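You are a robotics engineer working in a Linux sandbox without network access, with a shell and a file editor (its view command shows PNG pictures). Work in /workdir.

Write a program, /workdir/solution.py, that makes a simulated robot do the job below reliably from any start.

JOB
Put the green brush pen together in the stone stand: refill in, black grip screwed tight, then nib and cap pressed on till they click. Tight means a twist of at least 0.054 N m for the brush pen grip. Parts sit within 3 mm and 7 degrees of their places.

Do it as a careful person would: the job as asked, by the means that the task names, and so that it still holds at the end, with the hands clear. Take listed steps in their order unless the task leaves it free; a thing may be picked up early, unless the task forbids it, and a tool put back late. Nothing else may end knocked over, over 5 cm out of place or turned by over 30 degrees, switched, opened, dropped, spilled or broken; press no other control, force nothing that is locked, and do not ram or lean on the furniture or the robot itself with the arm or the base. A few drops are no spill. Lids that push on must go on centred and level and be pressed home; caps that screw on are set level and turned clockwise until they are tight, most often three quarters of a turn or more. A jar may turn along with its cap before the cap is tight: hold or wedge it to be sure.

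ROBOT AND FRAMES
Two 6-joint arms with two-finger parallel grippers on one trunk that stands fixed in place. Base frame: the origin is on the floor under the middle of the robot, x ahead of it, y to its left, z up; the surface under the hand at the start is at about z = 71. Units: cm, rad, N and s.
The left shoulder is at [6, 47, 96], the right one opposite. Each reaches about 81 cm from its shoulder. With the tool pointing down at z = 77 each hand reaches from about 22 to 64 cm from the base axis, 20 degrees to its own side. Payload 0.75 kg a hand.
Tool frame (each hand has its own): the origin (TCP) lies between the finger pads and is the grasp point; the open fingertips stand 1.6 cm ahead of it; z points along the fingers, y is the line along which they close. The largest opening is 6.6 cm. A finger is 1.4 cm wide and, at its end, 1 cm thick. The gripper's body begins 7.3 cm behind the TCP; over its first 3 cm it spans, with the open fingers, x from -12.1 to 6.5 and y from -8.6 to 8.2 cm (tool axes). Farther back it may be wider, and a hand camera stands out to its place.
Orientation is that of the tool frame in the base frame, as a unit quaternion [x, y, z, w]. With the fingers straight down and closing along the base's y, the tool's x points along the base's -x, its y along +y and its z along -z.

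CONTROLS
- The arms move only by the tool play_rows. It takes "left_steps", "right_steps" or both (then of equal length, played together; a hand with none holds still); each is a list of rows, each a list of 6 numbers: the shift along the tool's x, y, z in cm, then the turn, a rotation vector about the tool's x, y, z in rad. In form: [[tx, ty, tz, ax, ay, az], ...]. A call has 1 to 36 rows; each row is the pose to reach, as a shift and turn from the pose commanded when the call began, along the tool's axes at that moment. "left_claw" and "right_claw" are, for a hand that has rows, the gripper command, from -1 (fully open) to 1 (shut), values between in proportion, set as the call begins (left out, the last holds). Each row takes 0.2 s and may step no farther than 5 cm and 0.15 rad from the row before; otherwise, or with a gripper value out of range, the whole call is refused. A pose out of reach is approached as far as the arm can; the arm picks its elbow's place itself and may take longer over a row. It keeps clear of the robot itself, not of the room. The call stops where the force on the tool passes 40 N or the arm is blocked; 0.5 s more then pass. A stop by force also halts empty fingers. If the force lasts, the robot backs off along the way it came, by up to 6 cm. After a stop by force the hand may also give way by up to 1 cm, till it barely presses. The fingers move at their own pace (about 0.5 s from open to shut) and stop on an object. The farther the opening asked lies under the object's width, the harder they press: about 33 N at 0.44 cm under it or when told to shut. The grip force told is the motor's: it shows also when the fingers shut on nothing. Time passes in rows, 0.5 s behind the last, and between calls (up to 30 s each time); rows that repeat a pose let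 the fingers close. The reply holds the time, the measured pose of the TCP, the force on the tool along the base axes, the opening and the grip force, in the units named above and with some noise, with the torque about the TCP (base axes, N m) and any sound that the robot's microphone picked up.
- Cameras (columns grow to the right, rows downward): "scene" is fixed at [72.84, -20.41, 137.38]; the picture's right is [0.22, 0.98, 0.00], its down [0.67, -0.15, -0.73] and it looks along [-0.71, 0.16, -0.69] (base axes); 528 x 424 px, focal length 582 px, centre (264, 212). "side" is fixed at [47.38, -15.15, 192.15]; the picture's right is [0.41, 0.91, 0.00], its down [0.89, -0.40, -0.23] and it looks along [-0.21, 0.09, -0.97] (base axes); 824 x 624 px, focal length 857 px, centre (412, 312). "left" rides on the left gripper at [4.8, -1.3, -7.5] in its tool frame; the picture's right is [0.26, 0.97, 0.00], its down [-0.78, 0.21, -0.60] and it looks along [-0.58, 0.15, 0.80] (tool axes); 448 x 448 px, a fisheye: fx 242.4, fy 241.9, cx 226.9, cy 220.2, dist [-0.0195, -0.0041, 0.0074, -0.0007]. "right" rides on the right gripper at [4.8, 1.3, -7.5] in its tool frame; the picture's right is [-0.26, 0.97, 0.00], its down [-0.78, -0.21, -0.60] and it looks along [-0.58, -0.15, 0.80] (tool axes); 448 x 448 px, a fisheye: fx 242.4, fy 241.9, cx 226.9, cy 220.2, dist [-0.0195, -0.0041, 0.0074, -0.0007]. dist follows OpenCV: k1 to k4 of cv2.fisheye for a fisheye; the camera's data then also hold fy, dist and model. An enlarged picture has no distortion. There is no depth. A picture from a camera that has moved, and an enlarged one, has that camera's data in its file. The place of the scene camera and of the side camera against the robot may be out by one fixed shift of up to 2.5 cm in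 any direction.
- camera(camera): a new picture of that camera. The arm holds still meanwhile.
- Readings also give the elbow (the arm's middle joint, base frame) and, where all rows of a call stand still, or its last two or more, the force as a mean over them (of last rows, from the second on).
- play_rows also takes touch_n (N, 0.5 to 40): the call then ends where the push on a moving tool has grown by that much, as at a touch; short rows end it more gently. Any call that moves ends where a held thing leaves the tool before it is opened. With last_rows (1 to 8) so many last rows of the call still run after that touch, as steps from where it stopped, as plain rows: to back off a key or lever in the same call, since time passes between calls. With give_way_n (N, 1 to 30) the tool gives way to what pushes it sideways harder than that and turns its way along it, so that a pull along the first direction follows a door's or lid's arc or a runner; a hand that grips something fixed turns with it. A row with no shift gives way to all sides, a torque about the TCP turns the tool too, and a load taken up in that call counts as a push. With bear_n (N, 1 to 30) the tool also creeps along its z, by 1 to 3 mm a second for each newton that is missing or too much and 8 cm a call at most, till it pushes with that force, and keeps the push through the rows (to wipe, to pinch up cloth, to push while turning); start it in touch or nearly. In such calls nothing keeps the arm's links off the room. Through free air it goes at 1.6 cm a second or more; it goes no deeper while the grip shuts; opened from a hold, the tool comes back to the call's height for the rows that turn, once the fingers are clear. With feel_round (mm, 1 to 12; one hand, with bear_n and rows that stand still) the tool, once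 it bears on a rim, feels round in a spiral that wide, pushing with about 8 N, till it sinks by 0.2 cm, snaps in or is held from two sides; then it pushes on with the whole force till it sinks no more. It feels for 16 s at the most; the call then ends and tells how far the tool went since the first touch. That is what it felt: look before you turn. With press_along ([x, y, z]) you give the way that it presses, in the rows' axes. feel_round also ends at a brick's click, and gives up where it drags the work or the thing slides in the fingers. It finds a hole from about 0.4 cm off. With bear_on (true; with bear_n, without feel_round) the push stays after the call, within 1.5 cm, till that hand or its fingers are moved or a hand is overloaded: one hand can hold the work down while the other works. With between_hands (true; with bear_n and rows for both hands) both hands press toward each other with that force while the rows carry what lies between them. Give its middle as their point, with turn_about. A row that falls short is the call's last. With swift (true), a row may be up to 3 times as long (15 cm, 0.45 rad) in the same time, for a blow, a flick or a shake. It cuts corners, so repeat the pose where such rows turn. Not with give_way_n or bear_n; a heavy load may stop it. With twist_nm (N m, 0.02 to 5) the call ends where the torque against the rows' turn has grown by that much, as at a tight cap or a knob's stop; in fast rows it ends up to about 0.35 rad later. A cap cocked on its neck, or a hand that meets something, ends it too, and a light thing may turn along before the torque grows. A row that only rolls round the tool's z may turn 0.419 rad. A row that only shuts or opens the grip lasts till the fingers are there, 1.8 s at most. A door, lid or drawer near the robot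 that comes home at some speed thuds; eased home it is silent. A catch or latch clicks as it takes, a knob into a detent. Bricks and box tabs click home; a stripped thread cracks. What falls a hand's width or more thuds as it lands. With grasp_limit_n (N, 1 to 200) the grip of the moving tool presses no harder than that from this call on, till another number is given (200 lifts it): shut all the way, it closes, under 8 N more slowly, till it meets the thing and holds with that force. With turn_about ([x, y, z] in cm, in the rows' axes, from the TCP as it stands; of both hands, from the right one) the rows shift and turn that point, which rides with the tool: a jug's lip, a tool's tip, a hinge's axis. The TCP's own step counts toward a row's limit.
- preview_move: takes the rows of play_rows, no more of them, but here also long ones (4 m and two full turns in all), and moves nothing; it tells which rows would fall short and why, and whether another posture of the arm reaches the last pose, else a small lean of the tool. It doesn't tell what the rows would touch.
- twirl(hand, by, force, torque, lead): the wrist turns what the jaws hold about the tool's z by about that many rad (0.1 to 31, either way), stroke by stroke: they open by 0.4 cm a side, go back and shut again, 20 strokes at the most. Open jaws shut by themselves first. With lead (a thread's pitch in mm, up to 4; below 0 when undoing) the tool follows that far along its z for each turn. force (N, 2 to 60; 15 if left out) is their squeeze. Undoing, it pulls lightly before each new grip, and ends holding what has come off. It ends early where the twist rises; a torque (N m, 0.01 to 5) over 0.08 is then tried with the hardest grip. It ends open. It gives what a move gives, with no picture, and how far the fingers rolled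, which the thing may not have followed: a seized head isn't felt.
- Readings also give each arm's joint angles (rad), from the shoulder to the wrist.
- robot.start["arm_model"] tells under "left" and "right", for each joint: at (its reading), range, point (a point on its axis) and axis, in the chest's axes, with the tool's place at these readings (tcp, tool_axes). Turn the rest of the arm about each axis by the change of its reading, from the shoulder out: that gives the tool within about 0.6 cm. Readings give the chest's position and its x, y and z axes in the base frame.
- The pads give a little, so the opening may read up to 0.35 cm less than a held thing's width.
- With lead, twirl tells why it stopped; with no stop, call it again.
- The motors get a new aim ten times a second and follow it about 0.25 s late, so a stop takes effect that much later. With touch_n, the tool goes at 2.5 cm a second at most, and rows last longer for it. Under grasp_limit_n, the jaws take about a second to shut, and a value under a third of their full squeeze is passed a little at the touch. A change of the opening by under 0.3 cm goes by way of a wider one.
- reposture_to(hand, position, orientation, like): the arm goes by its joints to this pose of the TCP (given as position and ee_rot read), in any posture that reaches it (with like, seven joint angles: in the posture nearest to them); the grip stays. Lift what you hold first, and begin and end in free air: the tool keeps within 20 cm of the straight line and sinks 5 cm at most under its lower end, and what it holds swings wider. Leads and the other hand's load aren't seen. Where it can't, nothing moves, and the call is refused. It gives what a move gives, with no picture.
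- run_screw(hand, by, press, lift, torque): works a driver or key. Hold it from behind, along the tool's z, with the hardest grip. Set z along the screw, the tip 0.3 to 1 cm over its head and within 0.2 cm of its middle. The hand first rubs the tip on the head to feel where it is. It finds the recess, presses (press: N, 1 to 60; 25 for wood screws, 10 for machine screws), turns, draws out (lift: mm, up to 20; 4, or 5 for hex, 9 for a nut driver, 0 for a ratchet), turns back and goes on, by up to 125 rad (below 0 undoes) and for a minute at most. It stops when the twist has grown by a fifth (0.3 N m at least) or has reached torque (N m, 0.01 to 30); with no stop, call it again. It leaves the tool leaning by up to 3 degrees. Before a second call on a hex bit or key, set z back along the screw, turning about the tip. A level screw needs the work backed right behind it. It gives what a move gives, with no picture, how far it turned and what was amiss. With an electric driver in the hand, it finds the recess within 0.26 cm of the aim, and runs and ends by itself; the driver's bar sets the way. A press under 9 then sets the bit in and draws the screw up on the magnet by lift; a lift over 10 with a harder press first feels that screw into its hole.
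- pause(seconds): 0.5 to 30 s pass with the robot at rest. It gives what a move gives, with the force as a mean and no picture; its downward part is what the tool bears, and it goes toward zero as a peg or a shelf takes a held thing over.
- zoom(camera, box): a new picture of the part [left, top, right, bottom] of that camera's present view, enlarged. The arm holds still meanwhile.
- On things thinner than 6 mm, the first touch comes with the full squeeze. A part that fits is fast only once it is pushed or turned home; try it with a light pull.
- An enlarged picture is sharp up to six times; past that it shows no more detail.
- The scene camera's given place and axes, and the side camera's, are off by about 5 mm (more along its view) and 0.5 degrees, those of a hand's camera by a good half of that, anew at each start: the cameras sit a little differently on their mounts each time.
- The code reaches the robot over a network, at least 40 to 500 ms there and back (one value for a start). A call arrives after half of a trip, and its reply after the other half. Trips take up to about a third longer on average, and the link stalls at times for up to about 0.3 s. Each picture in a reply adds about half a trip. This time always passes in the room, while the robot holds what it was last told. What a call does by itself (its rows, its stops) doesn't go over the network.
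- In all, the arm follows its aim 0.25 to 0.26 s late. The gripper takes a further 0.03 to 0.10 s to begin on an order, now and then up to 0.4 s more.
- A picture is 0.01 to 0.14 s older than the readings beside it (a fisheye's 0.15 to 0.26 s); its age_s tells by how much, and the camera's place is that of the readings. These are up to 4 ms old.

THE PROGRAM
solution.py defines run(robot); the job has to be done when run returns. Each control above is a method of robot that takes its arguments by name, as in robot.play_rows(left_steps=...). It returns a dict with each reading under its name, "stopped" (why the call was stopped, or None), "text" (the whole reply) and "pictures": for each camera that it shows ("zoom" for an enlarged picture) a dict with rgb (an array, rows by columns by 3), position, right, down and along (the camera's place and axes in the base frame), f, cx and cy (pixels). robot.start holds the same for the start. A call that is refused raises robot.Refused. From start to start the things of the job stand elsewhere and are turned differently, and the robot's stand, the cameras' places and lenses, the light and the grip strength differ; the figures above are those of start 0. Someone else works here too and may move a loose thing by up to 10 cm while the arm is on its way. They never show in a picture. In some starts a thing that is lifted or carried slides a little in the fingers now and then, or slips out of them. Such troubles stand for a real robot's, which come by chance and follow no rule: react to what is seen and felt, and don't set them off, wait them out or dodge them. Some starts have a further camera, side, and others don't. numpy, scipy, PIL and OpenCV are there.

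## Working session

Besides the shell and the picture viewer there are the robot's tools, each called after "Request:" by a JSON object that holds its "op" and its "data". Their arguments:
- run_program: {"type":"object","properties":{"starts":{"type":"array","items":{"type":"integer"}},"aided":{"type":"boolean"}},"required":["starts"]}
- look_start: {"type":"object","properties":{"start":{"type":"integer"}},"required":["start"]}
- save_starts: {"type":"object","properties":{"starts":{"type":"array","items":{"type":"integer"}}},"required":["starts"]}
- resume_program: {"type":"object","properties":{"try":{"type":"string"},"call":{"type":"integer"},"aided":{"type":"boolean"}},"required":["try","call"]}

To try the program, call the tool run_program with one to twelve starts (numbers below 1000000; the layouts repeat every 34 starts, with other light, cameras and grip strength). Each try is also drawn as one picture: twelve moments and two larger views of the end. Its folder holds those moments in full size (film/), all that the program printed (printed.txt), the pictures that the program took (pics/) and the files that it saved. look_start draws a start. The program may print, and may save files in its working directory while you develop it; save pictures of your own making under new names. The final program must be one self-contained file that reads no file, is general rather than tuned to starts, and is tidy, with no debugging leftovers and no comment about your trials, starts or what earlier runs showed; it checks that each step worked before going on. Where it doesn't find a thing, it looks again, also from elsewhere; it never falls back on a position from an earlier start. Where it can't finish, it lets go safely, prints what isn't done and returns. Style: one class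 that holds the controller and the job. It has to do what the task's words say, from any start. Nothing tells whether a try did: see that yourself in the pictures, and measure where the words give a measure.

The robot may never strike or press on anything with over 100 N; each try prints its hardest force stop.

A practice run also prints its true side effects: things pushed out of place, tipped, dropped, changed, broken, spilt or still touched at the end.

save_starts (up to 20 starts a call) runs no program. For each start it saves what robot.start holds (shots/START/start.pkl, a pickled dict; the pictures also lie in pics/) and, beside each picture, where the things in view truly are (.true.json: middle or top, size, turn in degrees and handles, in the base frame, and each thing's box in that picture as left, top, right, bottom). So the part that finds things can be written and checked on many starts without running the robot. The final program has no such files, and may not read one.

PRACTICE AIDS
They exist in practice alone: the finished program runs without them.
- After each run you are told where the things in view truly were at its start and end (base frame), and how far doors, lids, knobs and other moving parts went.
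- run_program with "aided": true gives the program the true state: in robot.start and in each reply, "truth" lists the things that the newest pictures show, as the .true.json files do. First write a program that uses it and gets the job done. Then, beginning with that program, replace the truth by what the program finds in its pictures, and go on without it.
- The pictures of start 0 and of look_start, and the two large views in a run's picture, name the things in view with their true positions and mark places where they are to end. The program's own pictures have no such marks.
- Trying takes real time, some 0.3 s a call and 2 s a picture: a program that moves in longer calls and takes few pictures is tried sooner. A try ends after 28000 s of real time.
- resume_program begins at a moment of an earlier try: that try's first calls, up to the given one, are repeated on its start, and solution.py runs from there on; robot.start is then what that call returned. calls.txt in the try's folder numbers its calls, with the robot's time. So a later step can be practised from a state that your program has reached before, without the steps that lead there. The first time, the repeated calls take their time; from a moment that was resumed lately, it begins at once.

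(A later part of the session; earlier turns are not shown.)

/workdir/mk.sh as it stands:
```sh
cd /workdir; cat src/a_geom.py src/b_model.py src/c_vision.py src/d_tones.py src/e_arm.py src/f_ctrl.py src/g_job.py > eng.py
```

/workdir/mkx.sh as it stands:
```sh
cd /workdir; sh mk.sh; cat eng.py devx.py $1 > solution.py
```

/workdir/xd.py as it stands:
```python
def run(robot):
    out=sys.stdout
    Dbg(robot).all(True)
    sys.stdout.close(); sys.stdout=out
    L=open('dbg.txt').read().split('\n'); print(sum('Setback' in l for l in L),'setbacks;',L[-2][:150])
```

View /workdir/runs/017_start90817/film.png

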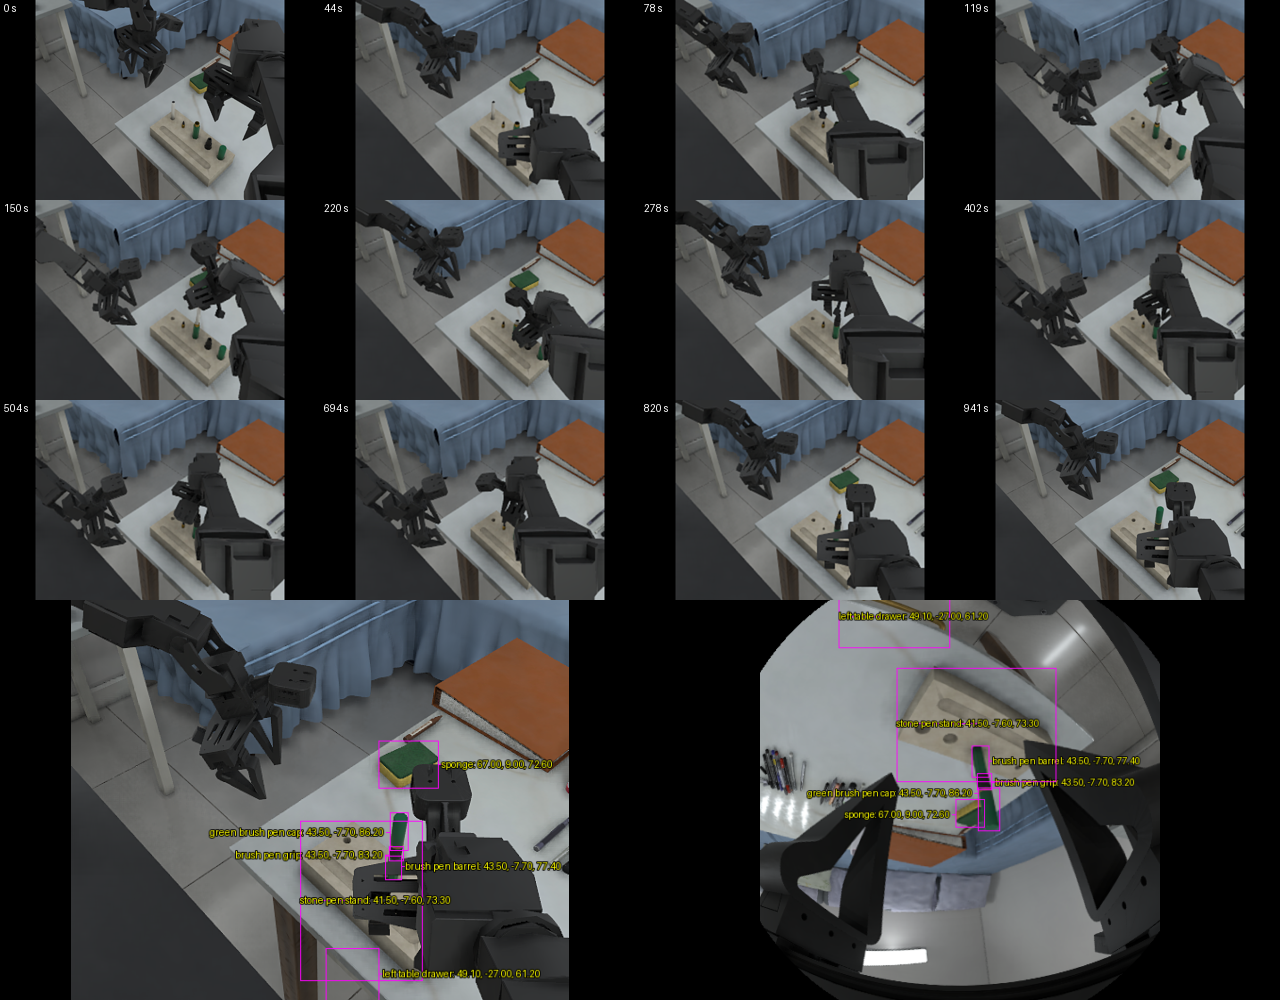

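```bash
cd /workdir && cp solution.py old/solution_017.py && cp -r src old/src_017 && cat devx.py && cat src/c_vision.py | head -150
```

```text
# dev wrapper: logging, overlays, checkpoints
import pickle,os,sys,time,traceback
np.set_printoptions(precision=2,suppress=True,linewidth=190)
def overlay(view,eye,scene,names,k=1,reach=3):
    im=cv2.resize(view.rgb,None,fx=k,fy=k,interpolation=cv2.INTER_CUBIC)
    im=np.clip((im/255.)**.75*290,0,255).astype(np.uint8)
    e=visible_edges(view,eye,scene,names)
    if len(e.owner)==0: return im
    at,w=find_edges(view,e,reach)
    for p,a,ww in zip(e.pixels,at,w):
        c=(0,255,255) if ww>0.3 and abs(a)<1.2 else (255,0,0)
        cv2.circle(im,tuple(np.round(((p+0.5)*k-0.5)*16).astype(int)),10,c,-1,cv2.LINE_AA,4)
    return im
def traced(name):
    def f(s,*a,**kw):
        t=time.process_time()
        if name in('mount','screw_grip','survey','pick','withdraw','line_up','insert'): s.keep(name)
        r=getattr(PenAssembly,name)(s,*a,**kw)
        show=lambda v: v.name if hasattr(v,'leads') else v[:3,3] if getattr(v,'shape',0)==(4,4) else tuple(map(show,v)) if isinstance(v,tuple) else round(float(v),3) if isinstance(v,float) else '..' if isinstance(v,list) else v
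        print(s.n,'>>',name,*[show(v) for v in a],'->',show(r),f'cpu {time.process_time()-t:.1f} clock {s.reply["clock"]}',flush=True)
        if name in('inspect','search','confirm') and TN[a[0]] in s.truth:
            t=s.truth[TN[a[0]]]; b=s.truth['brush pen barrel']['centre']
            print('      TRUE',np.array(t['centre'])-[b[0],b[1],75.6],t.get('tilt'),'EST',apply(s.rel(s.place_of(a[0])),UP*SHAPES[a[0]].cones[-1][2]/2) if a[0] in s.things else None)
        return r
    return f
TN={'refill':'ink refill','grip':'brush pen grip','nib':'brush nib','cap':'green brush pen cap'}
class Dbg(PenAssembly):
    for _n in 'prepare find_stand survey search confirm pick lift let_go lay_down line_up insert seat_gap mount screw_grip withdraw plan_pick plan_strokes watch_pose inspect'.split(): locals()[_n]=traced(_n)
    def __init__(s,robot,state=None):
        s.n=0; s.log=[('start',{},robot.start)]; s.truth={t['name']:t for t in robot.start.get('truth',[])}
        os.makedirs('ov',exist_ok=True); os.makedirs('st',exist_ok=True)
        if state:
            s.__dict__.update(pickle.load(open(state,'rb'))); s.robot=robot
        else: super().__init__(robot)
    def keep(s,tag=''):
        d={k:v for k,v in s.__dict__.items() if k not in('robot','log')}
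        v={h:a.first_view for h,a in s.arms.items()}
        for a in s.arms.values(): a.first_view=Record(**{**a.first_view.__dict__,'image':a.first_view.image[...,:0]})
        pickle.dump(d,open(f'st/{s.n}{tag}.pkl','wb'))
        for h,a in s.arms.items(): a.first_view=v[h]
    def call(s,control,**kw):
        r=super().call(control,**kw); s.n+=1
        s.log.append((control,kw,r))
        for t in r.get('truth',[]): s.truth[t['name']]=t
        if 'left_position' in r:
            extra=[l for l in r['text'].split('\n') if l and not l.startswith(('left_','right_','chest','clock')) and 'joints allow' not in l]
            if extra or r['stopped']: print(s.n,'!!',control,r['stopped'],extra,flush=True)
        return r
    def rel(s,T): return inverse(s.place_of('stand'))@T
    def follow(s,arm,path,*a,**kw):
        q0=arm.q.copy(); ok=super().follow(arm,path,*a,**kw)
        g=gap(s.tool(arm),forward(arm,path[-1],arm.errors)[0])
        print(s.n,arm.name[0],'mv',len(path),'by',gap(forward(arm,path[-1])[0],forward(arm,q0)[0])[:3],'miss',g[:3],'dq',np.round((arm.q-path[-1])*1e3).astype(int),'F',s.reply[arm.name+'_ft_force'],'w',arm.width,'tw %.2f'%arm.twist,flush=True)
        return ok
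    def measure(s,views,*a,**loose):
        before={h:s.tool(x) for h,x in s.arms.items()}; t=time.process_time()
        if not os.path.exists(f'st/{s.n}.pkl'): s.keep()
        r=super().measure(views,*a,**loose)
        txt=' '.join(f'{c[0]}.{b[:3]}={v[0]}/{v[1]}' for (c,b),v in r.tally.items())
        print(s.n,'see','ok' if r.good else 'BAD',txt,f'{time.process_time()-t:.1f}s')
        for h in sorted({v.camera for v in views}):
            g=gap(s.tool(s.arms[h]),before[h])
            if np.abs(g[:3]).max()>.04 or np.abs(g[3:]).max()>.2*DEG: print('     ',h,'corr',g[:3],g[3:]/DEG)
        for n in loose:
            if n=='barrel': continue
            T=s.rel(s.place_of(n)); print('     ',n,T[:3,3],'tilt',T[:2,2]/DEG,end='')
            th=s.things[n]
            if th.on in s.arms: print(' tips at',apply(inverse(th.at),[TIP_X,0,TIP_Z]),'axis in tool',th.at[:2,2]/DEG,end='')
            print(flush=True)
        sc=s.scene(); names=[k for k in sc if isinstance(k,str)]
        cv2.imwrite(f'ov/{s.n:03d}.jpg',np.hstack([cv2.resize(overlay(v,s.eye(v),sc,names),(448,448)) for v in views])[...,::-1],[1,92])
        return r
    def dump(s): pickle.dump(s.log,open('log.pkl','wb'))
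    def all(s,quiet=False):
        if quiet: sys.stdout=open('dbg.txt','w')
        try: s.work()
        except Exception: traceback.print_exc(file=sys.stdout)
        s.dump()
# ---------------------------------------------------------------- pictures

def tones(rgb):
    """Brightness, greenness and warmth; their differences don't depend on the light's colour."""
    r, g, b = np.moveaxis(np.log(np.asarray(rgb, np.float32) + 14), -1, 0)
    return np.stack([(r + g + b) / 3, (g - (r + b) / 2) * 0.8, (r - b) * 0.7], -1)


def make_view(picture, camera):
    given = pose(picture["position"], Rotation.from_matrix(
        np.array([picture["right"], picture["down"], picture["along"]]).T).as_matrix())
    return Record(camera=camera, given=given, rgb=picture["rgb"],
                  image=cv2.GaussianBlur(tones(picture["rgb"]), (0, 0), 0.7),
                  focal=np.array([picture["f"], picture.get("fy", picture["f"])]),
                  centre=np.array([picture["cx"], picture["cy"]]) - 0.5,
                  dist=picture["dist"] if picture.get("model") == "fisheye" else None)


def project(view, points):
    """Pixels of points that are given in the camera's frame."""
    xy, z = points[..., :2], points[..., 2:]
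    if view.dist is None:
        return view.centre + view.focal * xy / np.maximum(z, 1e-3)
    r = np.linalg.norm(xy, axis=-1, keepdims=True) + 1e-9
    theta = np.arctan2(r, z)
    bent = theta * np.polyval(np.r_[view.dist[::-1], 1], theta ** 2)
    return view.centre + view.focal * xy * bent / r


def rays(view, pixels):
    """Unit rays, in the camera's frame, through pixels."""
    xy = (np.asarray(pixels, float) - view.centre) / view.focal
    if view.dist is None:
        return unit(np.concatenate([xy, np.ones_like(xy[..., :1])], -1))
    bent = np.linalg.norm(xy, axis=-1, keepdims=True) + 1e-9
    theta = bent
    for _ in range(4):
        theta = bent / np.polyval(np.r_[view.dist[::-1], 1], theta ** 2)
    return np.concatenate([xy / bent * np.sin(theta), np.cos(theta)], -1)


def in_view(view, pixels, border=3):
    size = np.array(view.image.shape[1::-1])
    inside = np.all((pixels > border) & (pixels < size - 1 - border), -1)
    if view.dist is not None:
        inside &= np.linalg.norm((pixels - view.centre) / view.focal, axis=-1) < 1.0
    return inside


def sample(image, pixels):
    flat = np.clip(pixels, -9, 9999).astype(np.float32).reshape(-1, 2)
    grid = np.resize(flat, (-(-len(flat) // 1024), 1024, 2))
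    values = cv2.remap(image, grid, None, cv2.INTER_LINEAR, borderMode=cv2.BORDER_REPLICATE)
    return values.reshape(grid.shape[0] * 1024, -1)[:len(flat)].reshape(*pixels.shape[:-1], -1)


def hit_cone(cone, origin, directions):
    """How far each ray goes to a capped cone (z0, r0, z1, r1) about the z axis."""
    z0, r0, z1, r1 = cone
    slope = (r1 - r0) / (z1 - z0)
    dx, dy, dz = directions.T
    r = r0 + slope * (origin[2] - z0)
    a = dx * dx + dy * dy - (slope * dz) ** 2
    b = origin[0] * dx + origin[1] * dy - r * slope * dz
    c = origin[0] ** 2 + origin[1] ** 2 - r * r
    best = np.full(len(dz), np.inf)
    with np.errstate(all="ignore"):
        root = np.sqrt(b * b - a * c)
        for t in ((-b - root) / a, (-b + root) / a):
            z = origin[2] + t * dz
            best = np.where((t > 0) & (z >= z0) & (z <= z1) & (t < best), t, best)
        for z, radius in ((z0, r0), (z1, r1)):
            t = (z - origin[2]) / dz
            within = np.hypot(origin[0] + t * dx, origin[1] + t * dy) <= radius
            best = np.where((t > 0) & within & (t < best), t, best)
    return best


def hit_block(planes, origin, directions):
    """How far each ray goes to the convex solid with these outward planes."""
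    rate = directions @ planes[:, :3].T
    with np.errstate(all="ignore"):
        t = -(planes[:, :3] @ origin + planes[:, 3]) / rate
    enter = np.where(rate < 0, t, -np.inf).max(1)
    leave = np.where(rate >= 0, t, np.inf).min(1)
    return np.where((enter < leave) & (enter > 0), enter, np.inf)


def cast(scene, eye, directions):
    """Distance, body number and material of what each ray from the camera pose `eye` meets."""
    depth = np.full(len(directions), np.inf)
    body = np.full(len(directions), -1)
    material = np.full(len(directions), TABLE)
    for number, (shape, T) in enumerate(scene.values()):
        local = inverse(T) @ eye
        origin, ways = local[:3, 3], directions @ local[:3, :3].T
        hits = [(hit_cone(cone, origin, ways), stuff) for *cone, stuff in shape.cones]
        hits += [(hit_block(planes, origin, ways), stuff) for planes, stuff in shape.blocks]
        for t, stuff in hits:
            nearer = t < depth
            depth[nearer], body[nearer], material[nearer] = t[nearer], number, stuff
    return depth, body, material


def outline(shape, eye, spacing):
    """Points and directions of the edges that a shape may show to an eye in its frame."""
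    lines = list(shape.lines)
    distance, heading = np.hypot(eye[0], eye[1]), np.arctan2(eye[1], eye[0])
    for z0, r0, z1, r1, _ in shape.cones:
        cosine = (r0 + (r1 - r0) / (z1 - z0) * (eye[2] - z0)) / (distance + 1e-9)
        if abs(cosine) < 1:
            for phi in heading + np.arccos(cosine) * np.array([-1, 1]):
                c, s = np.cos(phi), np.sin(phi)
                lines.append(([r0 * c, r0 * s, z0], [r1 * c, r1 * s, z1]))
    points, tangents = [np.zeros((0, 3))], [np.zeros((0, 3))]
    for a, b in np.array(lines, float):
        n = int(np.linalg.norm(b - a) / spacing) + 1
        points.append(a + np.outer((np.arange(n) + 0.5) / n, b - a))
        tangents.append(np.tile(unit(b - a), (n, 1)))
    for z, r in shape.rims:
        phi = np.linspace(0, 2 * np.pi, max(int(2 * np.pi * r / spacing), 8), endpoint=False)
        points.append(np.c_[r * np.cos(phi), r * np.sin(phi), np.full(len(phi), z)])
        tangents.append(np.c_[-np.sin(phi), np.cos(phi), 0 * phi])
    return np.vstack(points), np.vstack(tangents)


def visible_edges(view, eye, scene, names, step=4.0):
    """The edge points of the named bodies that the view should show, with the change of tone
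    that is expected across each."""
    found = []
    for name in names:
        shape, T = scene[name]
        local = inverse(eye) @ T
        spacing = step * shape.sparse * np.linalg.norm(local[:3, 3]) / view.focal[0]
        points, tangents = outline(shape, inverse(local)[:3, 3], max(spacing, 0.03))
        seen = apply(local, points)
        pixels = project(view, seen)
        along = project(view, apply(local, points + 0.01 * tangents)) - pixels
        keep = in_view(view, pixels) & (seen[:, 2] > 0.5)
        found.append((np.full(keep.sum(), list(scene).index(name)), points[keep], pixels[keep],
                      unit(along[keep])[:, ::-1] * [1, -1], np.linalg.norm(seen[keep], axis=1)))
    owner, points, pixels, normals, distance = map(np.concatenate, zip(*found))
    offsets = np.array([1.2, -1.2, 3.5, -3.5])[:, None, None]
    depth, body, material = (a.reshape(4, -1) for a in cast(
        scene, eye, rays(view, pixels + offsets * normals).reshape(-1, 3)))
    slack = 0.25 + 5 * distance / view.focal[0]
    own = (body[:2] == owner) & (np.abs(depth[:2] - distance) < 3 * slack)
    hidden = (depth < distance - slack) & (body != owner)
    hidden[:2] |= np.all(depth[:2] < distance - slack, 0)
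    crease = np.all(material[:2] == STONE, 0)
```

```bash
cd /workdir && sh mkx.sh xd.py
```

```text
(no output)
```

Request:
{"op": "run_program", "data": {"starts": [90817,268355], "aided": true}}

```text
start 90817: the program ran to its end; ended at 755 s after 265 calls; force stops 0; side effects: none; picture: runs/018_start90817/film.png
truly, at the start (base frame, cm): ink refill middle [44.0, 2.6, 78.2], turned -90.0 degrees; brush pen grip middle [44.0, -12.0, 77.1], turned -90.0 degrees; brush nib middle [44.0, -2.0, 76.3], turned -90.0 degrees; green brush pen cap middle [44.0, -16.6, 77.4], turned -90.0 degrees; brush pen barrel middle [44.0, -7.0, 77.4], turned -90.0 degrees; stone pen stand middle [42.0, -7.0, 73.3], turned -90.0 degrees; sponge middle [67.0, 9.0, 72.6]; left table drawer middle [49.1, -27.0, 61.2], slid to 0.0 (shut 0.0, open 28.0); long double marker cap middle [70.2, -26.7, 71.6], turned 81.0 degrees
truly, at the end (base frame, cm): ink refill middle [43.9, -7.0, 78.1], turned -85.0 degrees; brush pen grip middle [44.0, -7.0, 83.2], turned -137.0 degrees; brush nib middle [44.0, -7.0, 86.2], turned 21.0 degrees; green brush pen cap middle [44.0, -7.0, 86.2], turned -142.0 degrees; brush pen barrel middle [44.0, -7.0, 77.4], turned -90.0 degrees; stone pen stand middle [42.0, -7.0, 73.3], turned -90.0 degrees; left table drawer middle [49.1, -27.0, 61.2], slid to 0.0 (shut 0.0, open 28.0); sponge middle [67.0, 9.0, 72.6]; long double marker cap middle [70.2, -26.7, 71.6], turned 81.0 degrees
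truly, parts that move: left table drawer slides from 0 (shut) to 280 (open) mm: 0 at the start, 0 to 0 on the way, 0 at the end; broad pen nib turns from 0 (shut) to 2 (open) degrees: 0 at the start, 0 to 0 on the way, 0 at the end; pen button slides from 0 (shut) to 5 (open) mm: -0 at the start, -0 to -0 on the way, -0 at the end
0 setbacks; The brush pen is put together.

start 268355: the program ran to its end; ended at 668 s after 250 calls; force stops 0; side effects: none; picture: runs/018_start268355/film.png
truly, at the start (base frame, cm): ink refill middle [39.0, 2.6, 78.2], turned -90.0 degrees; brush pen grip middle [39.0, -12.0, 77.1], turned -90.0 degrees; brush nib middle [39.0, -2.0, 76.3], turned -90.0 degrees; green brush pen cap middle [39.0, -16.6, 77.4], turned -90.0 degrees; brush pen barrel middle [39.0, -7.0, 77.4], turned -90.0 degrees; stone pen stand middle [37.0, -7.0, 73.3], turned -90.0 degrees; sponge middle [62.0, 9.0, 72.6]
truly, at the end (base frame, cm): ink refill middle [39.0, -7.1, 78.1], turned -90.0 degrees; brush pen grip middle [39.0, -7.0, 83.2], turned -148.0 degrees; brush nib middle [39.0, -7.0, 86.2], turned -58.0 degrees; green brush pen cap middle [39.0, -7.0, 86.2], turned -138.0 degrees; brush pen barrel middle [39.0, -7.0, 77.4], turned -90.0 degrees; stone pen stand middle [37.0, -7.0, 73.3], turned -90.0 degrees; left table drawer middle [44.1, -27.0, 61.2], slid to 0.0 (shut 0.0, open 28.0); sponge middle [62.0, 9.0, 72.6]; long double marker cap middle [65.2, -26.7, 71.6], turned 81.0 degrees
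truly, parts that move: left table drawer slides from 0 (shut) to 280 (open) mm: 0 at the start, 0 to 0 on the way, 0 at the end; broad pen nib turns from 0 (shut) to 2 (open) degrees: 0 at the start, 0 to 0 on the way, 0 at the end; pen button slides from 0 (shut) to 5 (open) mm: -0 at the start, -0 to -0 on the way, -0 at the end
0 setbacks; The brush pen is put together.
```

```bash
cd /workdir && grep -n reposture runs/017_start90817/calls.txt runs/017_start268355/calls.txt; awk '{printf "%s:%s:%s  ", $1,$2,substr($4,1,4)} END{print ""}' runs/017_start90817/calls.txt | fold -w 220 | sed -n 8,22p; ls runs/017_start90817/pics | wc -l
```

```text
runs/017_start90817/calls.txt:1:1 1.4 s reposture_to
runs/017_start90817/calls.txt:2:2 2.4 s reposture_to
runs/017_start90817/calls.txt:166:166 452.2 s reposture_to
runs/017_start90817/calls.txt:189:189 518.5 s reposture_to
runs/017_start90817/calls.txt:210:210 579.5 s reposture_to
runs/017_start268355/calls.txt:1:1 1.2 s reposture_to
runs/017_start268355/calls.txt:2:2 2.1 s reposture_to
runs/017_start268355/calls.txt:157:157 401.9 s reposture_to
0:play  107:269.3:zoom  108:269.7:zoom  109:277.8:play  110:282.1:play  111:285.6:play  112:285.9:came  113:286.3:came  114:291.7:play  115:297.3:play  116:308.1:play  117:308.4:came  118:308.9:came  119:312.3:play  120:
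318.1:play  121:318.4:came  122:320.7:play  123:322.7:play  124:325.1:play  125:333.1:play  126:335.4:play  127:337.4:play  128:338.9:play  129:347.0:play  130:349.3:play  131:349.6:came  132:352.1:play  133:354.1:play  
134:356.1:play  135:358.2:play  136:366.2:play  137:368.8:play  138:370.8:play  139:372.3:play  140:380.3:play  141:382.7:play  142:382.9:came  143:385.3:play  144:387.6:play  145:395.6:play  146:398.0:play  147:399.9:pl
ay  148:401.5:play  149:409.6:play  150:411.9:play  151:412.3:came  152:414.6:play  153:416.6:play  154:418.6:play  155:426.6:play  156:428.5:play  157:430.1:play  158:438.1:play  159:438.4:came  160:440.7:play  161:442.
3:play  162:444.7:play  163:447.1:play  164:449.4:play  165:451.3:play  166:452.2:repo  167:453.8:play  168:459.9:play  169:465.4:play  170:465.6:came  171:466.0:came  172:467.4:zoom  173:467.8:zoom  174:470.7:came  175:
471.1:came  176:476.7:play  177:482.1:play  178:493.4:play  179:493.7:came  180:494.3:came  181:497.7:play  182:503.5:play  183:503.7:came  184:506.3:play  185:508.5:play  186:510.5:play  187:512.5:play  188:517.5:play  
189:518.5:repo  190:520.1:play  191:524.6:play  192:529.9:play  193:530.2:came  194:530.6:came  195:532.0:zoom  196:532.4:zoom  197:535.2:came  198:535.6:came  199:540.8:play  200:546.2:play  201:558.6:play  202:558.9:ca
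me  203:559.5:came  204:562.9:play  205:568.7:play  206:569.0:came  207:571.4:play  208:573.4:play  209:578.5:play  210:579.5:repo  211:581.0:play  212:586.1:play  213:591.5:play  214:591.8:came  215:592.2:came  216:593.
5:zoom  217:593.9:zoom  218:596.8:came  219:597.1:came  220:602.5:play  221:608.0:play  222:619.0:play  223:619.3:came  224:619.9:came  225:623.3:play  226:629.1:play  227:629.3:came  228:631.9:play  229:633.9:play  230:
641.9:play  231:644.5:play  232:646.4:play  233:648.0:play  234:656.0:play  235:658.7:play  236:659.0:came  237:661.4:play  238:663.8:play  239:665.9:play  240:669.3:play  241:671.3:play  242:672.8:play  243:676.2:play  
244:676.5:came  245:678.9:play  246:680.4:play  247:682.8:play  248:685.2:play  249:687.5:play  250:689.9:play  251:692.3:play  252:694.2:play  253:695.8:play  254:698.4:play  255:698.7:zoom  256:699.0:zoom  257:706.8:pl
ay  258:712.2:play  259:712.5:came  260:712.9:came  261:714.0:zoom  262:714.5:zoom  263:726.2:play  264:733.7:play  265:734.0:came  266:737.2:play  267:739.8:play  268:740.1:came  269:743.4:play  270:745.0:play  271:747.
2:play  272:749.6:play  273:751.8:play  274:754.0:play  275:756.6:play  276:758.7:play  277:761.1:play  278:771.3:play  279:774.1:play  280:779.5:play  281:779.8:came  282:780.4:zoom  283:780.8:zoom  284:784.8:play  285:
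786.8:play  286:787.0:zoom  287:787.4:zoom  288:791.2:play  289:793.4:play  290:796.0:play  291:799.0:play  292:801.2:play  293:802.8:play  294:805.2:play  295:805.4:zoom  296:805.9:zoom  297:814.2:play  298:819.4:play  
299:819.7:came  300:820.1:came  301:821.1:zoom  302:821.5:zoom  303:834.4:play  304:834.7:came  305:838.9:play  306:839.1:came  307:842.4:play  308:844.0:play  309:846.2:play  310:848.3:play  311:850.9:play  312:853.3:pl
212
```

```bash
cd /workdir && cat > solution.py <<'E'
def run(robot):
    print(robot.start["stopped"]); print(robot.start["text"])
E
```

```text
(no output)
```

Request:
{"op": "resume_program", "data": {"try": "017_start90817", "call": 165}}

```text
start 90817: the program ran to its end; ended at 446 s after 0 calls; force stops 0; side effects: bp grip is still touched; picture: runs/019_start90817/film.png
truly, at the start (base frame, cm): ink refill middle [44.0, 2.6, 78.2], turned -90.0 degrees; brush pen grip middle [44.0, -12.0, 77.1], turned -90.0 degrees; brush nib middle [44.0, -2.0, 76.3], turned -90.0 degrees; green brush pen cap middle [44.0, -16.6, 77.4], turned -90.0 degrees; brush pen barrel middle [44.0, -7.0, 77.4], turned -90.0 degrees; stone pen stand middle [42.0, -7.0, 73.3], turned -90.0 degrees; sponge middle [67.0, 9.0, 72.6]; left table drawer middle [49.1, -27.0, 61.2], slid to 0.0 (shut 0.0, open 28.0); long double marker cap middle [70.2, -26.7, 71.6], turned 81.0 degrees
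truly, at the end (base frame, cm): ink refill middle [43.9, -7.1, 78.1], turned -84.0 degrees; brush pen grip middle [44.0, -7.3, 83.3], turned -127.0 degrees; brush nib middle [44.0, -2.0, 76.3], turned -90.0 degrees; green brush pen cap middle [44.0, -16.6, 77.4], turned -90.0 degrees; brush pen barrel middle [44.0, -7.1, 77.4], turned -90.0 degrees; stone pen stand middle [42.0, -7.0, 73.3], turned -90.0 degrees; sponge middle [67.0, 9.0, 72.6]; left table drawer middle [49.1, -27.0, 61.2], slid to 0.0 (shut 0.0, open 28.0); grey rollerball pen middle [73.4, -18.5, 71.5], turned -92.0 degrees; olive gel pen middle [73.3, -22.1, 71.4], turned -94.0 degrees; thick black marker middle [73.2, -24.7, 71.8], turned -97.0 degrees; dried-out brown marker middle [78.7, 14.6, 71.7], turned -90.0 degrees
truly, parts that move: left table drawer slides from 0 (shut) to 280 (open) mm: 0 at the start, 0 to 0 on the way, 0 at the end
stopped in row 6 (right hand): the held thing left the tool; the commanded pose is now the measured one
clock: 445.4
left_position: [23.61, 1.09, 88.66]
left_ee_rot: [0.177, 0.932, -0.089, 0.304]
left_ft_force: [-0.9, 0.4, -0.2]
left_wrist_torque: [-0.01, 0.0, -0.01]
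left_gripper_width: 6.59
left_grip_force: 0.1
left_joint angles: [1.401, 0.37, 0.0, 1.81, -0.819, 0.719, 1.592]
left_elbow: [8.79, 30.71, 121.6]
right_position: [42.49, -5.48, 83.85]
right_ee_rot: [0.897, -0.441, 0.0, -0.023]
right_ft_force: [0.7, 2.9, -0.3]
right_wrist_torque: [-0.05, -0.01, 0.01]
right_gripper_width: 0.02
right_grip_force: 16.0
right_joint angles: [0.845, 0.801, 0.0, 1.066, 0.012, 1.23, -1.388]
right_elbow: [22.98, -28.03, 112.54]
right joints allow a turn about the tool's z of: [4.363, -1.571]
chest position: [0.01, -0.01, 96.0]
chest axes: [[1.0, 0.0, 0.0], [0.0, 1.0, 0.0], [0.0, 0.0, 1.0]]
stopped in row 6 (right hand): the held thing left the tool; the commanded pose is now the measured one
```

Request:
{"op": "resume_program", "data": {"try": "017_start90817", "call": 188}}

```text
start 90817: the program ran to its end; ended at 511 s after 0 calls; force stops 0; side effects: bp grip is still touched; picture: runs/020_start90817/film.png
truly, at the start (base frame, cm): ink refill middle [44.0, 2.6, 78.2], turned -90.0 degrees; brush pen grip middle [44.0, -12.0, 77.1], turned -90.0 degrees; brush nib middle [44.0, -2.0, 76.3], turned -90.0 degrees; green brush pen cap middle [44.0, -16.6, 77.4], turned -90.0 degrees; brush pen barrel middle [44.0, -7.0, 77.4], turned -90.0 degrees; stone pen stand middle [42.0, -7.0, 73.3], turned -90.0 degrees; sponge middle [67.0, 9.0, 72.6]; left table drawer middle [49.1, -27.0, 61.2], slid to 0.0 (shut 0.0, open 28.0); long double marker cap middle [70.2, -26.7, 71.6], turned 81.0 degrees
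truly, at the end (base frame, cm): brush pen grip middle [43.8, -7.4, 83.3], turned -131.0 degrees; brush nib middle [44.0, -2.1, 76.3], turned -90.0 degrees; green brush pen cap middle [43.9, -16.7, 77.4], turned -90.0 degrees; brush pen barrel middle [43.9, -7.2, 77.4], turned -90.0 degrees; stone pen stand middle [41.9, -7.1, 73.3], turned -90.0 degrees; sponge middle [67.0, 9.0, 72.6]; left table drawer middle [49.1, -27.0, 61.2], slid to 0.0 (shut 0.0, open 28.0); grey rollerball pen middle [73.4, -18.5, 71.5], turned -92.0 degrees; olive gel pen middle [73.3, -22.1, 71.4], turned -94.0 degrees; thick black marker middle [73.2, -24.7, 71.8], turned -97.0 degrees; pen button middle [74.5, -23.1, 71.4], slid to -0.0 (shut 0.0, open 0.5); dried-out brown marker middle [78.7, 14.6, 71.7], turned -90.0 degrees; black sign pen middle [75.7, -31.2, 71.5], turned -99.0 degrees
truly, parts that move: left table drawer slides from 0 (shut) to 280 (open) mm: 0 at the start, 0 to 0 on the way, 0 at the end; pen button slides from 0 (shut) to 5 (open) mm: -0 at the start, -0 to -0 on the way, -0 at the end
stopped in row 17 (right hand): the held thing left the tool; the commanded pose is now the measured one
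clock: 510.9
left_position: [23.6, 1.24, 88.4]
left_ee_rot: [0.18, 0.932, -0.089, 0.302]
left_ft_force: [-1.2, 6.6, -1.5]
left_wrist_torque: [-0.32, 0.07, -0.31]
left_gripper_width: 6.59
left_grip_force: 0.1
left_joint angles: [1.398, 0.37, 0.0, 1.819, -0.817, 0.709, 1.587]
left_elbow: [8.79, 30.71, 121.6]
right_position: [43.03, -5.23, 83.91]
right_ee_rot: [-0.639, 0.769, 0.009, 0.021]
right_ft_force: [-6.2, -4.7, -1.6]
right_wrist_torque: [-0.2, 0.15, 0.02]
right_gripper_width: 0.02
right_grip_force: 17.5
right_joint angles: [0.841, 0.824, 0.0, 1.023, 0.01, 1.251, -0.55]
right_elbow: [23.28, -27.83, 111.94]
right joints allow a turn about the tool's z of: [3.491, -2.443]
chest position: [0.01, -0.0, 96.0]
chest axes: [[1.0, 0.0, -0.0001], [0.0, 1.0, -0.0001], [0.0001, 0.0001, 1.0]]
stopped in row 17 (right hand): the held thing left the tool; the commanded pose is now the measured one
```

Request:
{"op": "resume_program", "data": {"try": "017_start268355", "call": 156}}

```text
start 268355: the program ran to its end; ended at 400 s after 0 calls; force stops 0; side effects: bp grip is still touched; picture: runs/021_start268355/film.png
truly, at the start (base frame, cm): ink refill middle [39.0, 2.6, 78.2], turned -90.0 degrees; brush pen grip middle [39.0, -12.0, 77.1], turned -90.0 degrees; brush nib middle [39.0, -2.0, 76.3], turned -90.0 degrees; green brush pen cap middle [39.0, -16.6, 77.4], turned -90.0 degrees; brush pen barrel middle [39.0, -7.0, 77.4], turned -90.0 degrees; stone pen stand middle [37.0, -7.0, 73.3], turned -90.0 degrees; sponge middle [62.0, 9.0, 72.6]
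truly, at the end (base frame, cm): ink refill middle [38.9, -7.1, 78.1], turned -83.0 degrees; brush pen grip middle [38.9, -7.3, 83.3], turned -147.0 degrees; brush nib middle [39.0, -2.0, 76.3], turned -90.0 degrees; green brush pen cap middle [39.0, -16.6, 77.4], turned -90.0 degrees; brush pen barrel middle [39.0, -7.1, 77.4], turned -90.0 degrees; stone pen stand middle [37.0, -7.0, 73.3], turned -90.0 degrees; sponge middle [62.0, 9.0, 72.6]; left table drawer middle [44.1, -27.0, 61.2], slid to 0.0 (shut 0.0, open 28.0); grey rollerball pen middle [68.4, -18.5, 71.5], turned -92.0 degrees; olive gel pen middle [68.3, -22.1, 71.4], turned -94.0 degrees; thick black marker middle [68.2, -24.7, 71.8], turned -97.0 degrees; black brush pen middle [72.3, -26.6, 71.5], turned -98.0 degrees; black double marker middle [71.7, -27.8, 71.5], turned -99.0 degrees; dried-out brown marker middle [73.7, 14.6, 71.7], turned -90.0 degrees; aqua click pen middle [75.0, -24.4, 71.5], turned -104.0 degrees
truly, parts that move: left table drawer slides from 0 (shut) to 280 (open) mm: 0 at the start, 0 to 0 on the way, 0 at the end
stopped in row 8 (right hand): the held thing left the tool; the commanded pose is now the measured one
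clock: 400.2
left_position: [33.1, 14.05, 88.73]
left_ee_rot: [0.562, 0.767, -0.189, 0.246]
left_ft_force: [0.2, -0.5, -0.2]
left_wrist_torque: [0.0, -0.01, 0.0]
left_gripper_width: 6.6
left_grip_force: 0.1
left_joint angles: [0.74, 0.133, 0.0, 2.171, 0.859, 0.414, -1.25]
left_elbow: [12.87, 40.5, 125.22]
right_position: [37.86, -5.9, 84.16]
right_ee_rot: [0.842, -0.539, -0.029, -0.009]
right_ft_force: [-1.7, -0.5, -0.1]
right_wrist_torque: [-0.07, -0.01, 0.06]
right_gripper_width: 0.05
right_grip_force: 0.7
right_joint angles: [0.89, 0.698, 0.0, 1.25, 0.063, 1.182, -1.138]
right_elbow: [21.12, -28.56, 115.01]
right joints allow a turn about the tool's z of: [4.189, -1.92]
chest position: [0.01, -0.0, 96.0]
chest axes: [[1.0, 0.0, 0.0], [0.0, 1.0, 0.0], [0.0, 0.0, 1.0]]
stopped in row 8 (right hand): the held thing left the tool; the commanded pose is now the measured one
```

```bash
cd /workdir && cp old/solution_017.py solution.py; sed -n '/plan_strokes/,/screw_grip/p' runs/018_start90817/dbg.txt | cut -c1-200 | tail -70
```

```text
110 >> plan_strokes -> ('right', 0.0, 3.41, -1.826) cpu 2.7 clock 291.1
111 l mv 3 by [-0.23 -0.26 -0.09] miss [-0.02  0.03 -0.03] dq [ 0  1 -3 -1  8  2] F [2.4, -3.2, -0.1] w 6.59 tw 0.05
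112 r mv 14 by [12.29 13.3  -6.2 ] miss [ 0.15 -0.17  0.16] dq [-3 -1 -3 -2  4 -2] F [-11.3, -12.1, -4.1] w 3.58 tw 0.02
112 >> watch_pose left [45.02 -6.39 82.01] .. -> [25.23  3.22 88.01] cpu 7.4 clock 303.8
113 l mv 14 by [-9.68 -5.79 -5.25] miss [-0.1  -0.12  0.  ] dq [ 0  0 -1  4 -6 -3] F [0.0, 3.6, -1.5] w 6.59 tw -0.03
114 see ok l.sta=101/113 l.bar=16/32 l.nib=12/35 l.cap=2/12 l.gri=18/35 0.3s
      left corr [0.   0.07 0.02] [ 0.03 -0.05  0.07]
115 see ok r.sta=189/190 r.bar=2/27 r.nib=26/33 r.cap=31/43 r.gri=47/53 0.3s
116 r mv 7 by [-0.12  0.02 -4.8 ] miss [-0.05 -0.07 -0.03] dq [ 0 -1  4 -1  0  2] F [-10.2, -10.5, -2.2] w 3.58 tw 0.05
117 r mv 20 by [-0.01 -0.02 -0.  ] miss [0.09 0.06 0.14] dq [ 0  0 -5 -2  2 -3] F [1.2, 0.2, 0.1] w 3.58 tw -0.04
118 see ok r.sta=168/174 r.bar=25/36 r.nib=31/37 r.cap=21/42 r.gri=64/78 0.4s
      right corr [ 0.06 -0.09  0.02] [-0.17 -0.01 -0.04]
119 r mv 2 by [-0.27 -0.06 -0.01] miss [-0.02 -0.04  0.02] dq [ 0  0  0 -2  2  0] F [-6.6, -7.7, -2.9] w 3.58 tw -0.00
122 r mv 39 by [ 0.01 -0.    0.  ] miss [ 0.08 -0.   -0.08] dq [-1  2 -1 -2 -3  3] F [-6.4, -6.9, 1.1] w 1.7 tw 0.01
123 r mv 1 by [0. 0. 0.] miss [0.02 0.01 0.01] dq [ 0 -1  1  0 -2  0] F [9.3, 9.9, 1.5] w 1.7 tw -0.03
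126 r mv 39 by [-0.01  0.   -0.  ] miss [0.09 0.02 0.1 ] dq [ 0  0 -4 -3  2  2] F [5.5, 6.1, 0.9] w 3.6 tw -0.10
127 see ok r.sta=169/178 r.bar=24/34 r.nib=32/37 r.cap=25/44 r.gri=67/78 0.4s
128 r mv 1 by [-0.2  -0.03 -0.2 ] miss [-0.01 -0.02 -0.04] dq [ 0  3 -4  1  6 -2] F [-9.8, -11.3, -2.3] w 3.6 tw 0.01
131 r mv 39 by [ 0.01 -0.    0.  ] miss [ 0.09 -0.04 -0.09] dq [-1  1  1 -2 -4  3] F [5.5, 5.5, 2.0] w 1.71 tw -0.01
132 r mv 1 by [0. 0. 0.] miss [0.   0.   0.01] dq [0 0 0 0 0 0] F [-1.3, -1.2, -0.1] w 1.71 tw 0.03
135 r mv 39 by [-0.01  0.   -0.  ] miss [0.12 0.09 0.25] dq [ 1  0 -9 -3  5  3] F [4.1, 4.8, 0.3] w 3.61 tw -0.08
136 see ok r.sta=166/177 r.bar=27/36 r.nib=31/37 r.cap=31/46 r.gri=67/76 0.5s
137 r mv 2 by [-0.23 -0.05 -0.19] miss [0.06 0.04 0.13] dq [ 0 -4  2  1 -5 -1] F [0.4, 0.9, -0.3] w 3.61 tw -0.00
138 r mv 1 by [-0.06 -0.05 -0.  ] miss [ 0.03  0.02 -0.  ] dq [ 0  0  0 -1 -2  0] F [-7.1, -7.5, -1.3] w 3.61 tw -0.02
141 r mv 39 by [ 0.01 -0.    0.  ] miss [ 0.09  0.03 -0.02] dq [ 0  3 -5 -1  1  3] F [-2.9, -4.8, 0.8] w 1.72 tw -0.00
142 r mv 1 by [0. 0. 0.] miss [0.03 0.01 0.03] dq [ 0  0  0  0 -1  0] F [0.5, 1.3, -0.3] w 1.72 tw -0.02
145 r mv 39 by [-0.01  0.   -0.  ] miss [0.08 0.12 0.15] dq [ 0  0 -4  2 -1  1] F [-0.5, 0.0, -1.1] w 3.57 tw 0.01
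146 see ok r.sta=166/176 r.bar=24/35 r.nib=34/36 r.cap=28/46 r.gri=67/76 0.6s
147 r mv 1 by [-0.26 -0.22 -0.4 ] miss [ 0.04 -0.1  -0.5 ] dq [-3 12 -5  3  2 -7] F [11.5, 11.2, -1.3] w 3.57 tw 0.00
148 r mv 2 by [-0.03  0.09  0.5 ] miss [-0.03  0.03 -0.31] dq [ 0  5  1  3 -5  0] F [11.0, 13.0, -0.9] w 3.57 tw 0.00
149 r mv 2 by [ 0.03 -0.03  0.31] miss [ 0.09 -0.05 -0.04] dq [ 0  1 -1 -5 -1  1] F [5.5, 5.5, 0.1] w 3.57 tw 0.00
150 r mv 1 by [-0.09  0.04 -0.  ] miss [-0.06  0.02  0.2 ] dq [ 0 -1 -4  3  8  0] F [-0.6, -0.8, -0.3] w 3.57 tw 0.01
152 r mv 30 by [0.02 0.01 0.  ] miss [-0.01  0.06 -0.05] dq [ 1  0  1  0 -3 -6] F [0.8, 2.2, 0.3] w 1.73 tw 0.17
153 r mv 1 by [0. 0. 0.] miss [-0.    0.01  0.01] dq [ 0  0  0  0  0 -2] F [-5.2, -5.5, -4.0] w 1.73 tw 0.06
155 r mv 30 by [-0.02 -0.01 -0.  ] miss [0.12 0.09 0.16] dq [ 0 -1 -3 -2 -2 -1] F [8.6, 10.0, 0.8] w 3.62 tw -0.04
156 see ok r.sta=177/179 r.bar=21/33 r.nib=30/37 r.cap=24/43 r.gri=72/77 0.4s
157 r mv 2 by [-0.07 -0.22 -0.32] miss [ 0.05 -0.06 -0.2 ] dq [ 0  5 -3 -4  1  2] F [6.4, 5.5, -1.3] w 3.62 tw -0.01
158 r mv 1 by [-0.05  0.06  0.21] miss [0.03 0.12 0.24] dq [ 0 -3 -3  3  1 -1] F [7.9, 8.8, 0.3] w 3.62 tw -0.01
159 r mv 1 by [-0.03 -0.12 -0.24] miss [0.01 0.08 0.25] dq [ 0 -4  0  3  0  0] F [0.4, 0.5, -0.2] w 3.62 tw -0.04
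161 r mv 3 by [-0.  0.  0.] miss [ 0.04 -0.03 -0.01] dq [ 0  0  0 -3  0 -5] F [4.6, 3.7, 3.7] w 1.67 tw 0.13
162 r mv 3 by [-0.  0.  0.] miss [-0.    0.01 -0.01] dq [ 0  0  0 -1  0 -1] F [1.1, 2.0, 0.9] w 1.71 tw 0.14
163 r mv 3 by [-0.  0.  0.] miss [-0.01  0.02 -0.  ] dq [ 0  0  0  0 -1 -7] F [4.2, 6.0, 2.5] w 1.71 tw 0.12
164 r mv 3 by [0. 0. 0.] miss [ 0.    0.02 -0.01] dq [ 1  0  0 -2 -1 -7] F [0.2, -0.1, 1.0] w 1.7 tw 0.13
165 r mv 3 by [0. 0. 0.] miss [-0.02  0.06 -0.02] dq [ 1  1 -1 -1 -1 -8] F [-0.6, 0.6, 1.1] w 1.71 tw 0.19
166 r mv 1 by [0. 0. 0.] miss [0.01 0.02 0.02] dq [ 1  0 -1 -1  0 -1] F [-3.3, -5.4, -4.4] w 1.71 tw 0.08
168 r mv 4 by [-0.   -0.01  4.  ] miss [0.08 0.05 0.04] dq [ 0  3 -7  0  3 -1] F [3.1, 3.0, -1.1] w 3.63 tw 0.02
170 see ok l.sta=70/70 l.bar=104/115 l.gri=165/176 r.sta=150/151 r.bar=3/71 r.nib=34/34 r.gri=108/139 0.8s
      right corr [-0.04  0.   -0.04] [0.07 0.12 0.06]
      grip [ 0.01 -0.04  5.5 ] tilt [ 0.04 -0.15]
170 see ok l.sta=70/70 l.bar=113/114 l.gri=165/176 r.sta=150/151 r.bar=4/72 r.nib=33/34 r.gri=108/139 1.7s
      grip [ 0.01 -0.03  5.5 ] tilt [ 0.05 -0.16]
170 >> inspect grip .. (0.04, 0.04, 0.5, 0.03, 0.03) -> 0.867 cpu 3.5 clock 477.1
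      TRUE [0.  0.  7.7] 0 EST [ 0.01 -0.04  7.75]
170 >> seat_gap grip -> 0.075 cpu 3.6 clock 477.1
The grip is screwed down and holds against 0.15 N m.
170 >> screw_grip -> None cpu 64.1 clock 477.1
```

```bash
cd /workdir && for d in runs/015_* runs/016_* runs/018_*; do echo "$d $(grep -a plan_strokes $d/dbg.txt | cut -c1-60)"; sed -n '/plan_strokes/,/>> screw_grip/p' $d/dbg.txt | awk '/ mv / && $(NF-2)<2.2 && $4>1 {printf "%s(%s) ", $NF, $4}'; echo; done; ls runs/018_start90817/st | tr '\n' ' '
```

```text
runs/015_start1 

runs/015_start11 

runs/015_start22 

runs/016_start34 103 >> plan_strokes -> ('right', 0.0, 3.53, -1.706) cpu 1.0 
0.02(39) 0.02(39) 0.00(39) 0.09(25) 0.13(3) 0.11(3) 0.26(3) 0.23(3) 0.22(3) 
runs/016_start35 127 >> plan_strokes -> ('left', 0.0, 1.68, -3.556) cpu 0.9 c
0.04(39) -0.04(39) 0.01(39) 0.07(16) 0.03(3) 0.06(3) 0.10(3) 0.18(3) 0.07(3) 
runs/016_start36 106 >> plan_strokes -> ('right', 0.0, 3.568, -1.668) cpu 1.1
0.05(39) 0.04(39) -0.02(39) 0.20(29) 0.13(3) 0.13(3) 0.12(3) 0.26(3) 0.13(3) 
runs/016_start37 108 >> plan_strokes -> ('right', 0.0, 3.414, -1.822) cpu 1.5
-0.00(39) -0.04(39) -0.01(39) 0.07(25) 0.19(3) 0.12(3) 0.14(3) 0.22(3) 0.01(3) 
runs/016_start40 138 >> plan_strokes -> ('right', 0.0, 3.421, -1.815) cpu 1.7
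-0.01(39) 0.10(39) 0.09(39) 0.11(28) 0.21(3) 0.14(3) 0.07(3) 0.27(3) 0.13(3) 
runs/016_start41 108 >> plan_strokes -> ('right', 0.524, 1.915, -0.179) cpu 0
-0.10(21) 0.01(21) -0.04(21) -0.10(21) -0.01(21) -0.13(21) -0.07(21) 0.02(21) -0.01(21) 0.25(4) 0.02(4) 0.20(3) 0.22(4) 0.13(4) 
runs/016_start42 114 >> plan_strokes -> ('right', 0.0, 3.612, -1.624) cpu 1.1
0.02(39) 0.06(39) 0.07(39) 0.12(25) 0.19(3) 0.22(3) 0.12(3) 0.23(3) 0.11(3) 
runs/016_start43 101 >> plan_strokes -> ('right', 0.628, 1.626, -0.119) cpu 1
-0.04(18) -0.04(18) -0.03(18) -0.04(18) -0.03(18) -0.02(18) -0.03(18) 0.02(18) -0.03(18) -0.04(18) 0.01(16) 0.05(4) 0.13(3) 0.09(4) 0.09(4) 0.10(4) 
runs/016_start44 104 >> plan_strokes -> ('right', 0.0, 3.365, -1.871) cpu 1.9
0.01(39) 0.00(39) 0.05(39) 0.09(28) 0.16(3) 0.10(3) 0.22(3) 0.12(3) 0.22(3) 
runs/016_start47 125 >> plan_strokes -> ('right', 0.0, 3.253, -1.983) cpu 2.2
0.03(39) 0.05(39) 0.03(39) 0.11(28) 0.17(3) 0.08(3) 0.18(3) 0.15(3) 0.22(3) 
runs/016_start48 105 >> plan_strokes -> ('left', 0.0, 1.852, -3.384) cpu 1.8 
0.07(39) 0.04(39) -0.06(39) 0.13(29) 0.16(3) 0.19(3) 0.15(3) 0.24(3) 0.17(3) 
runs/016_start49 98 >> plan_strokes -> ('left', 0.0, 1.687, -3.549) cpu 1.0 c
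0.05(39) 0.01(39) 0.03(39) -0.01(23) 0.15(3) 0.09(3) 0.25(3) 0.14(3) 0.12(3) 
runs/018_start268355 100 >> plan_strokes -> ('right', 0.0, 3.469, -1.767) cpu 1.9
0.02(39) 0.02(39) 0.02(39) 0.11(29) 0.06(3) 0.15(3) 0.14(3) 0.13(3) 0.21(3) 
runs/018_start90817 110 >> plan_strokes -> ('right', 0.0, 3.41, -1.826) cpu 2.7 
0.01(39) -0.01(39) -0.00(39) 0.17(30) 0.13(3) 0.14(3) 0.12(3) 0.13(3) 0.19(3) 
10.pkl 105.pkl 114.pkl 115.pkl 118.pkl 12.pkl 127.pkl 12mount.pkl 12survey.pkl 136.pkl 146.pkl 156.pkl 16.pkl 170.pkl 170mount.pkl 170survey.pkl 174.pkl 176.pkl 176pick.pkl 179.pkl 18.pkl 181.pkl 18pick.pkl 196.pkl 196line_up.pkl 198.pkl 201.pkl 201insert.pkl 21.pkl 211.pkl 211mount.pkl 211survey.pkl 215.pkl 217.pkl 217pick.pkl 219.pkl 221.pkl 232.pkl 232line_up.pkl 234.pkl 238.pkl 239line_up.pkl 24.pkl 241.pkl 245.pkl 245insert.pkl 263.pkl 263withdraw.pkl 40.pkl 40line_up.pkl 42.pkl 49.pkl 50insert.pkl 6.pkl 60.pkl 60mount.pkl 60screw_grip.pkl 60survey.pkl 64.pkl 66.pkl 66pick.pkl 69.pkl 71.pkl 8.pkl 82.pkl 82line_up.pkl 84.pkl 91.pkl 91insert.pkl grep: runs/015_start1/dbg.txt: No such file or directory
sed: can't read runs/015_start1/dbg.txt: No such file or directory
grep: runs/015_start11/dbg.txt: No such file or directory
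sed: can't read runs/015_start11/dbg.txt: No such file or directory
grep: runs/015_start22/dbg.txt: No such file or directory
sed: can't read runs/015_start22/dbg.txt: No such file or directory
```

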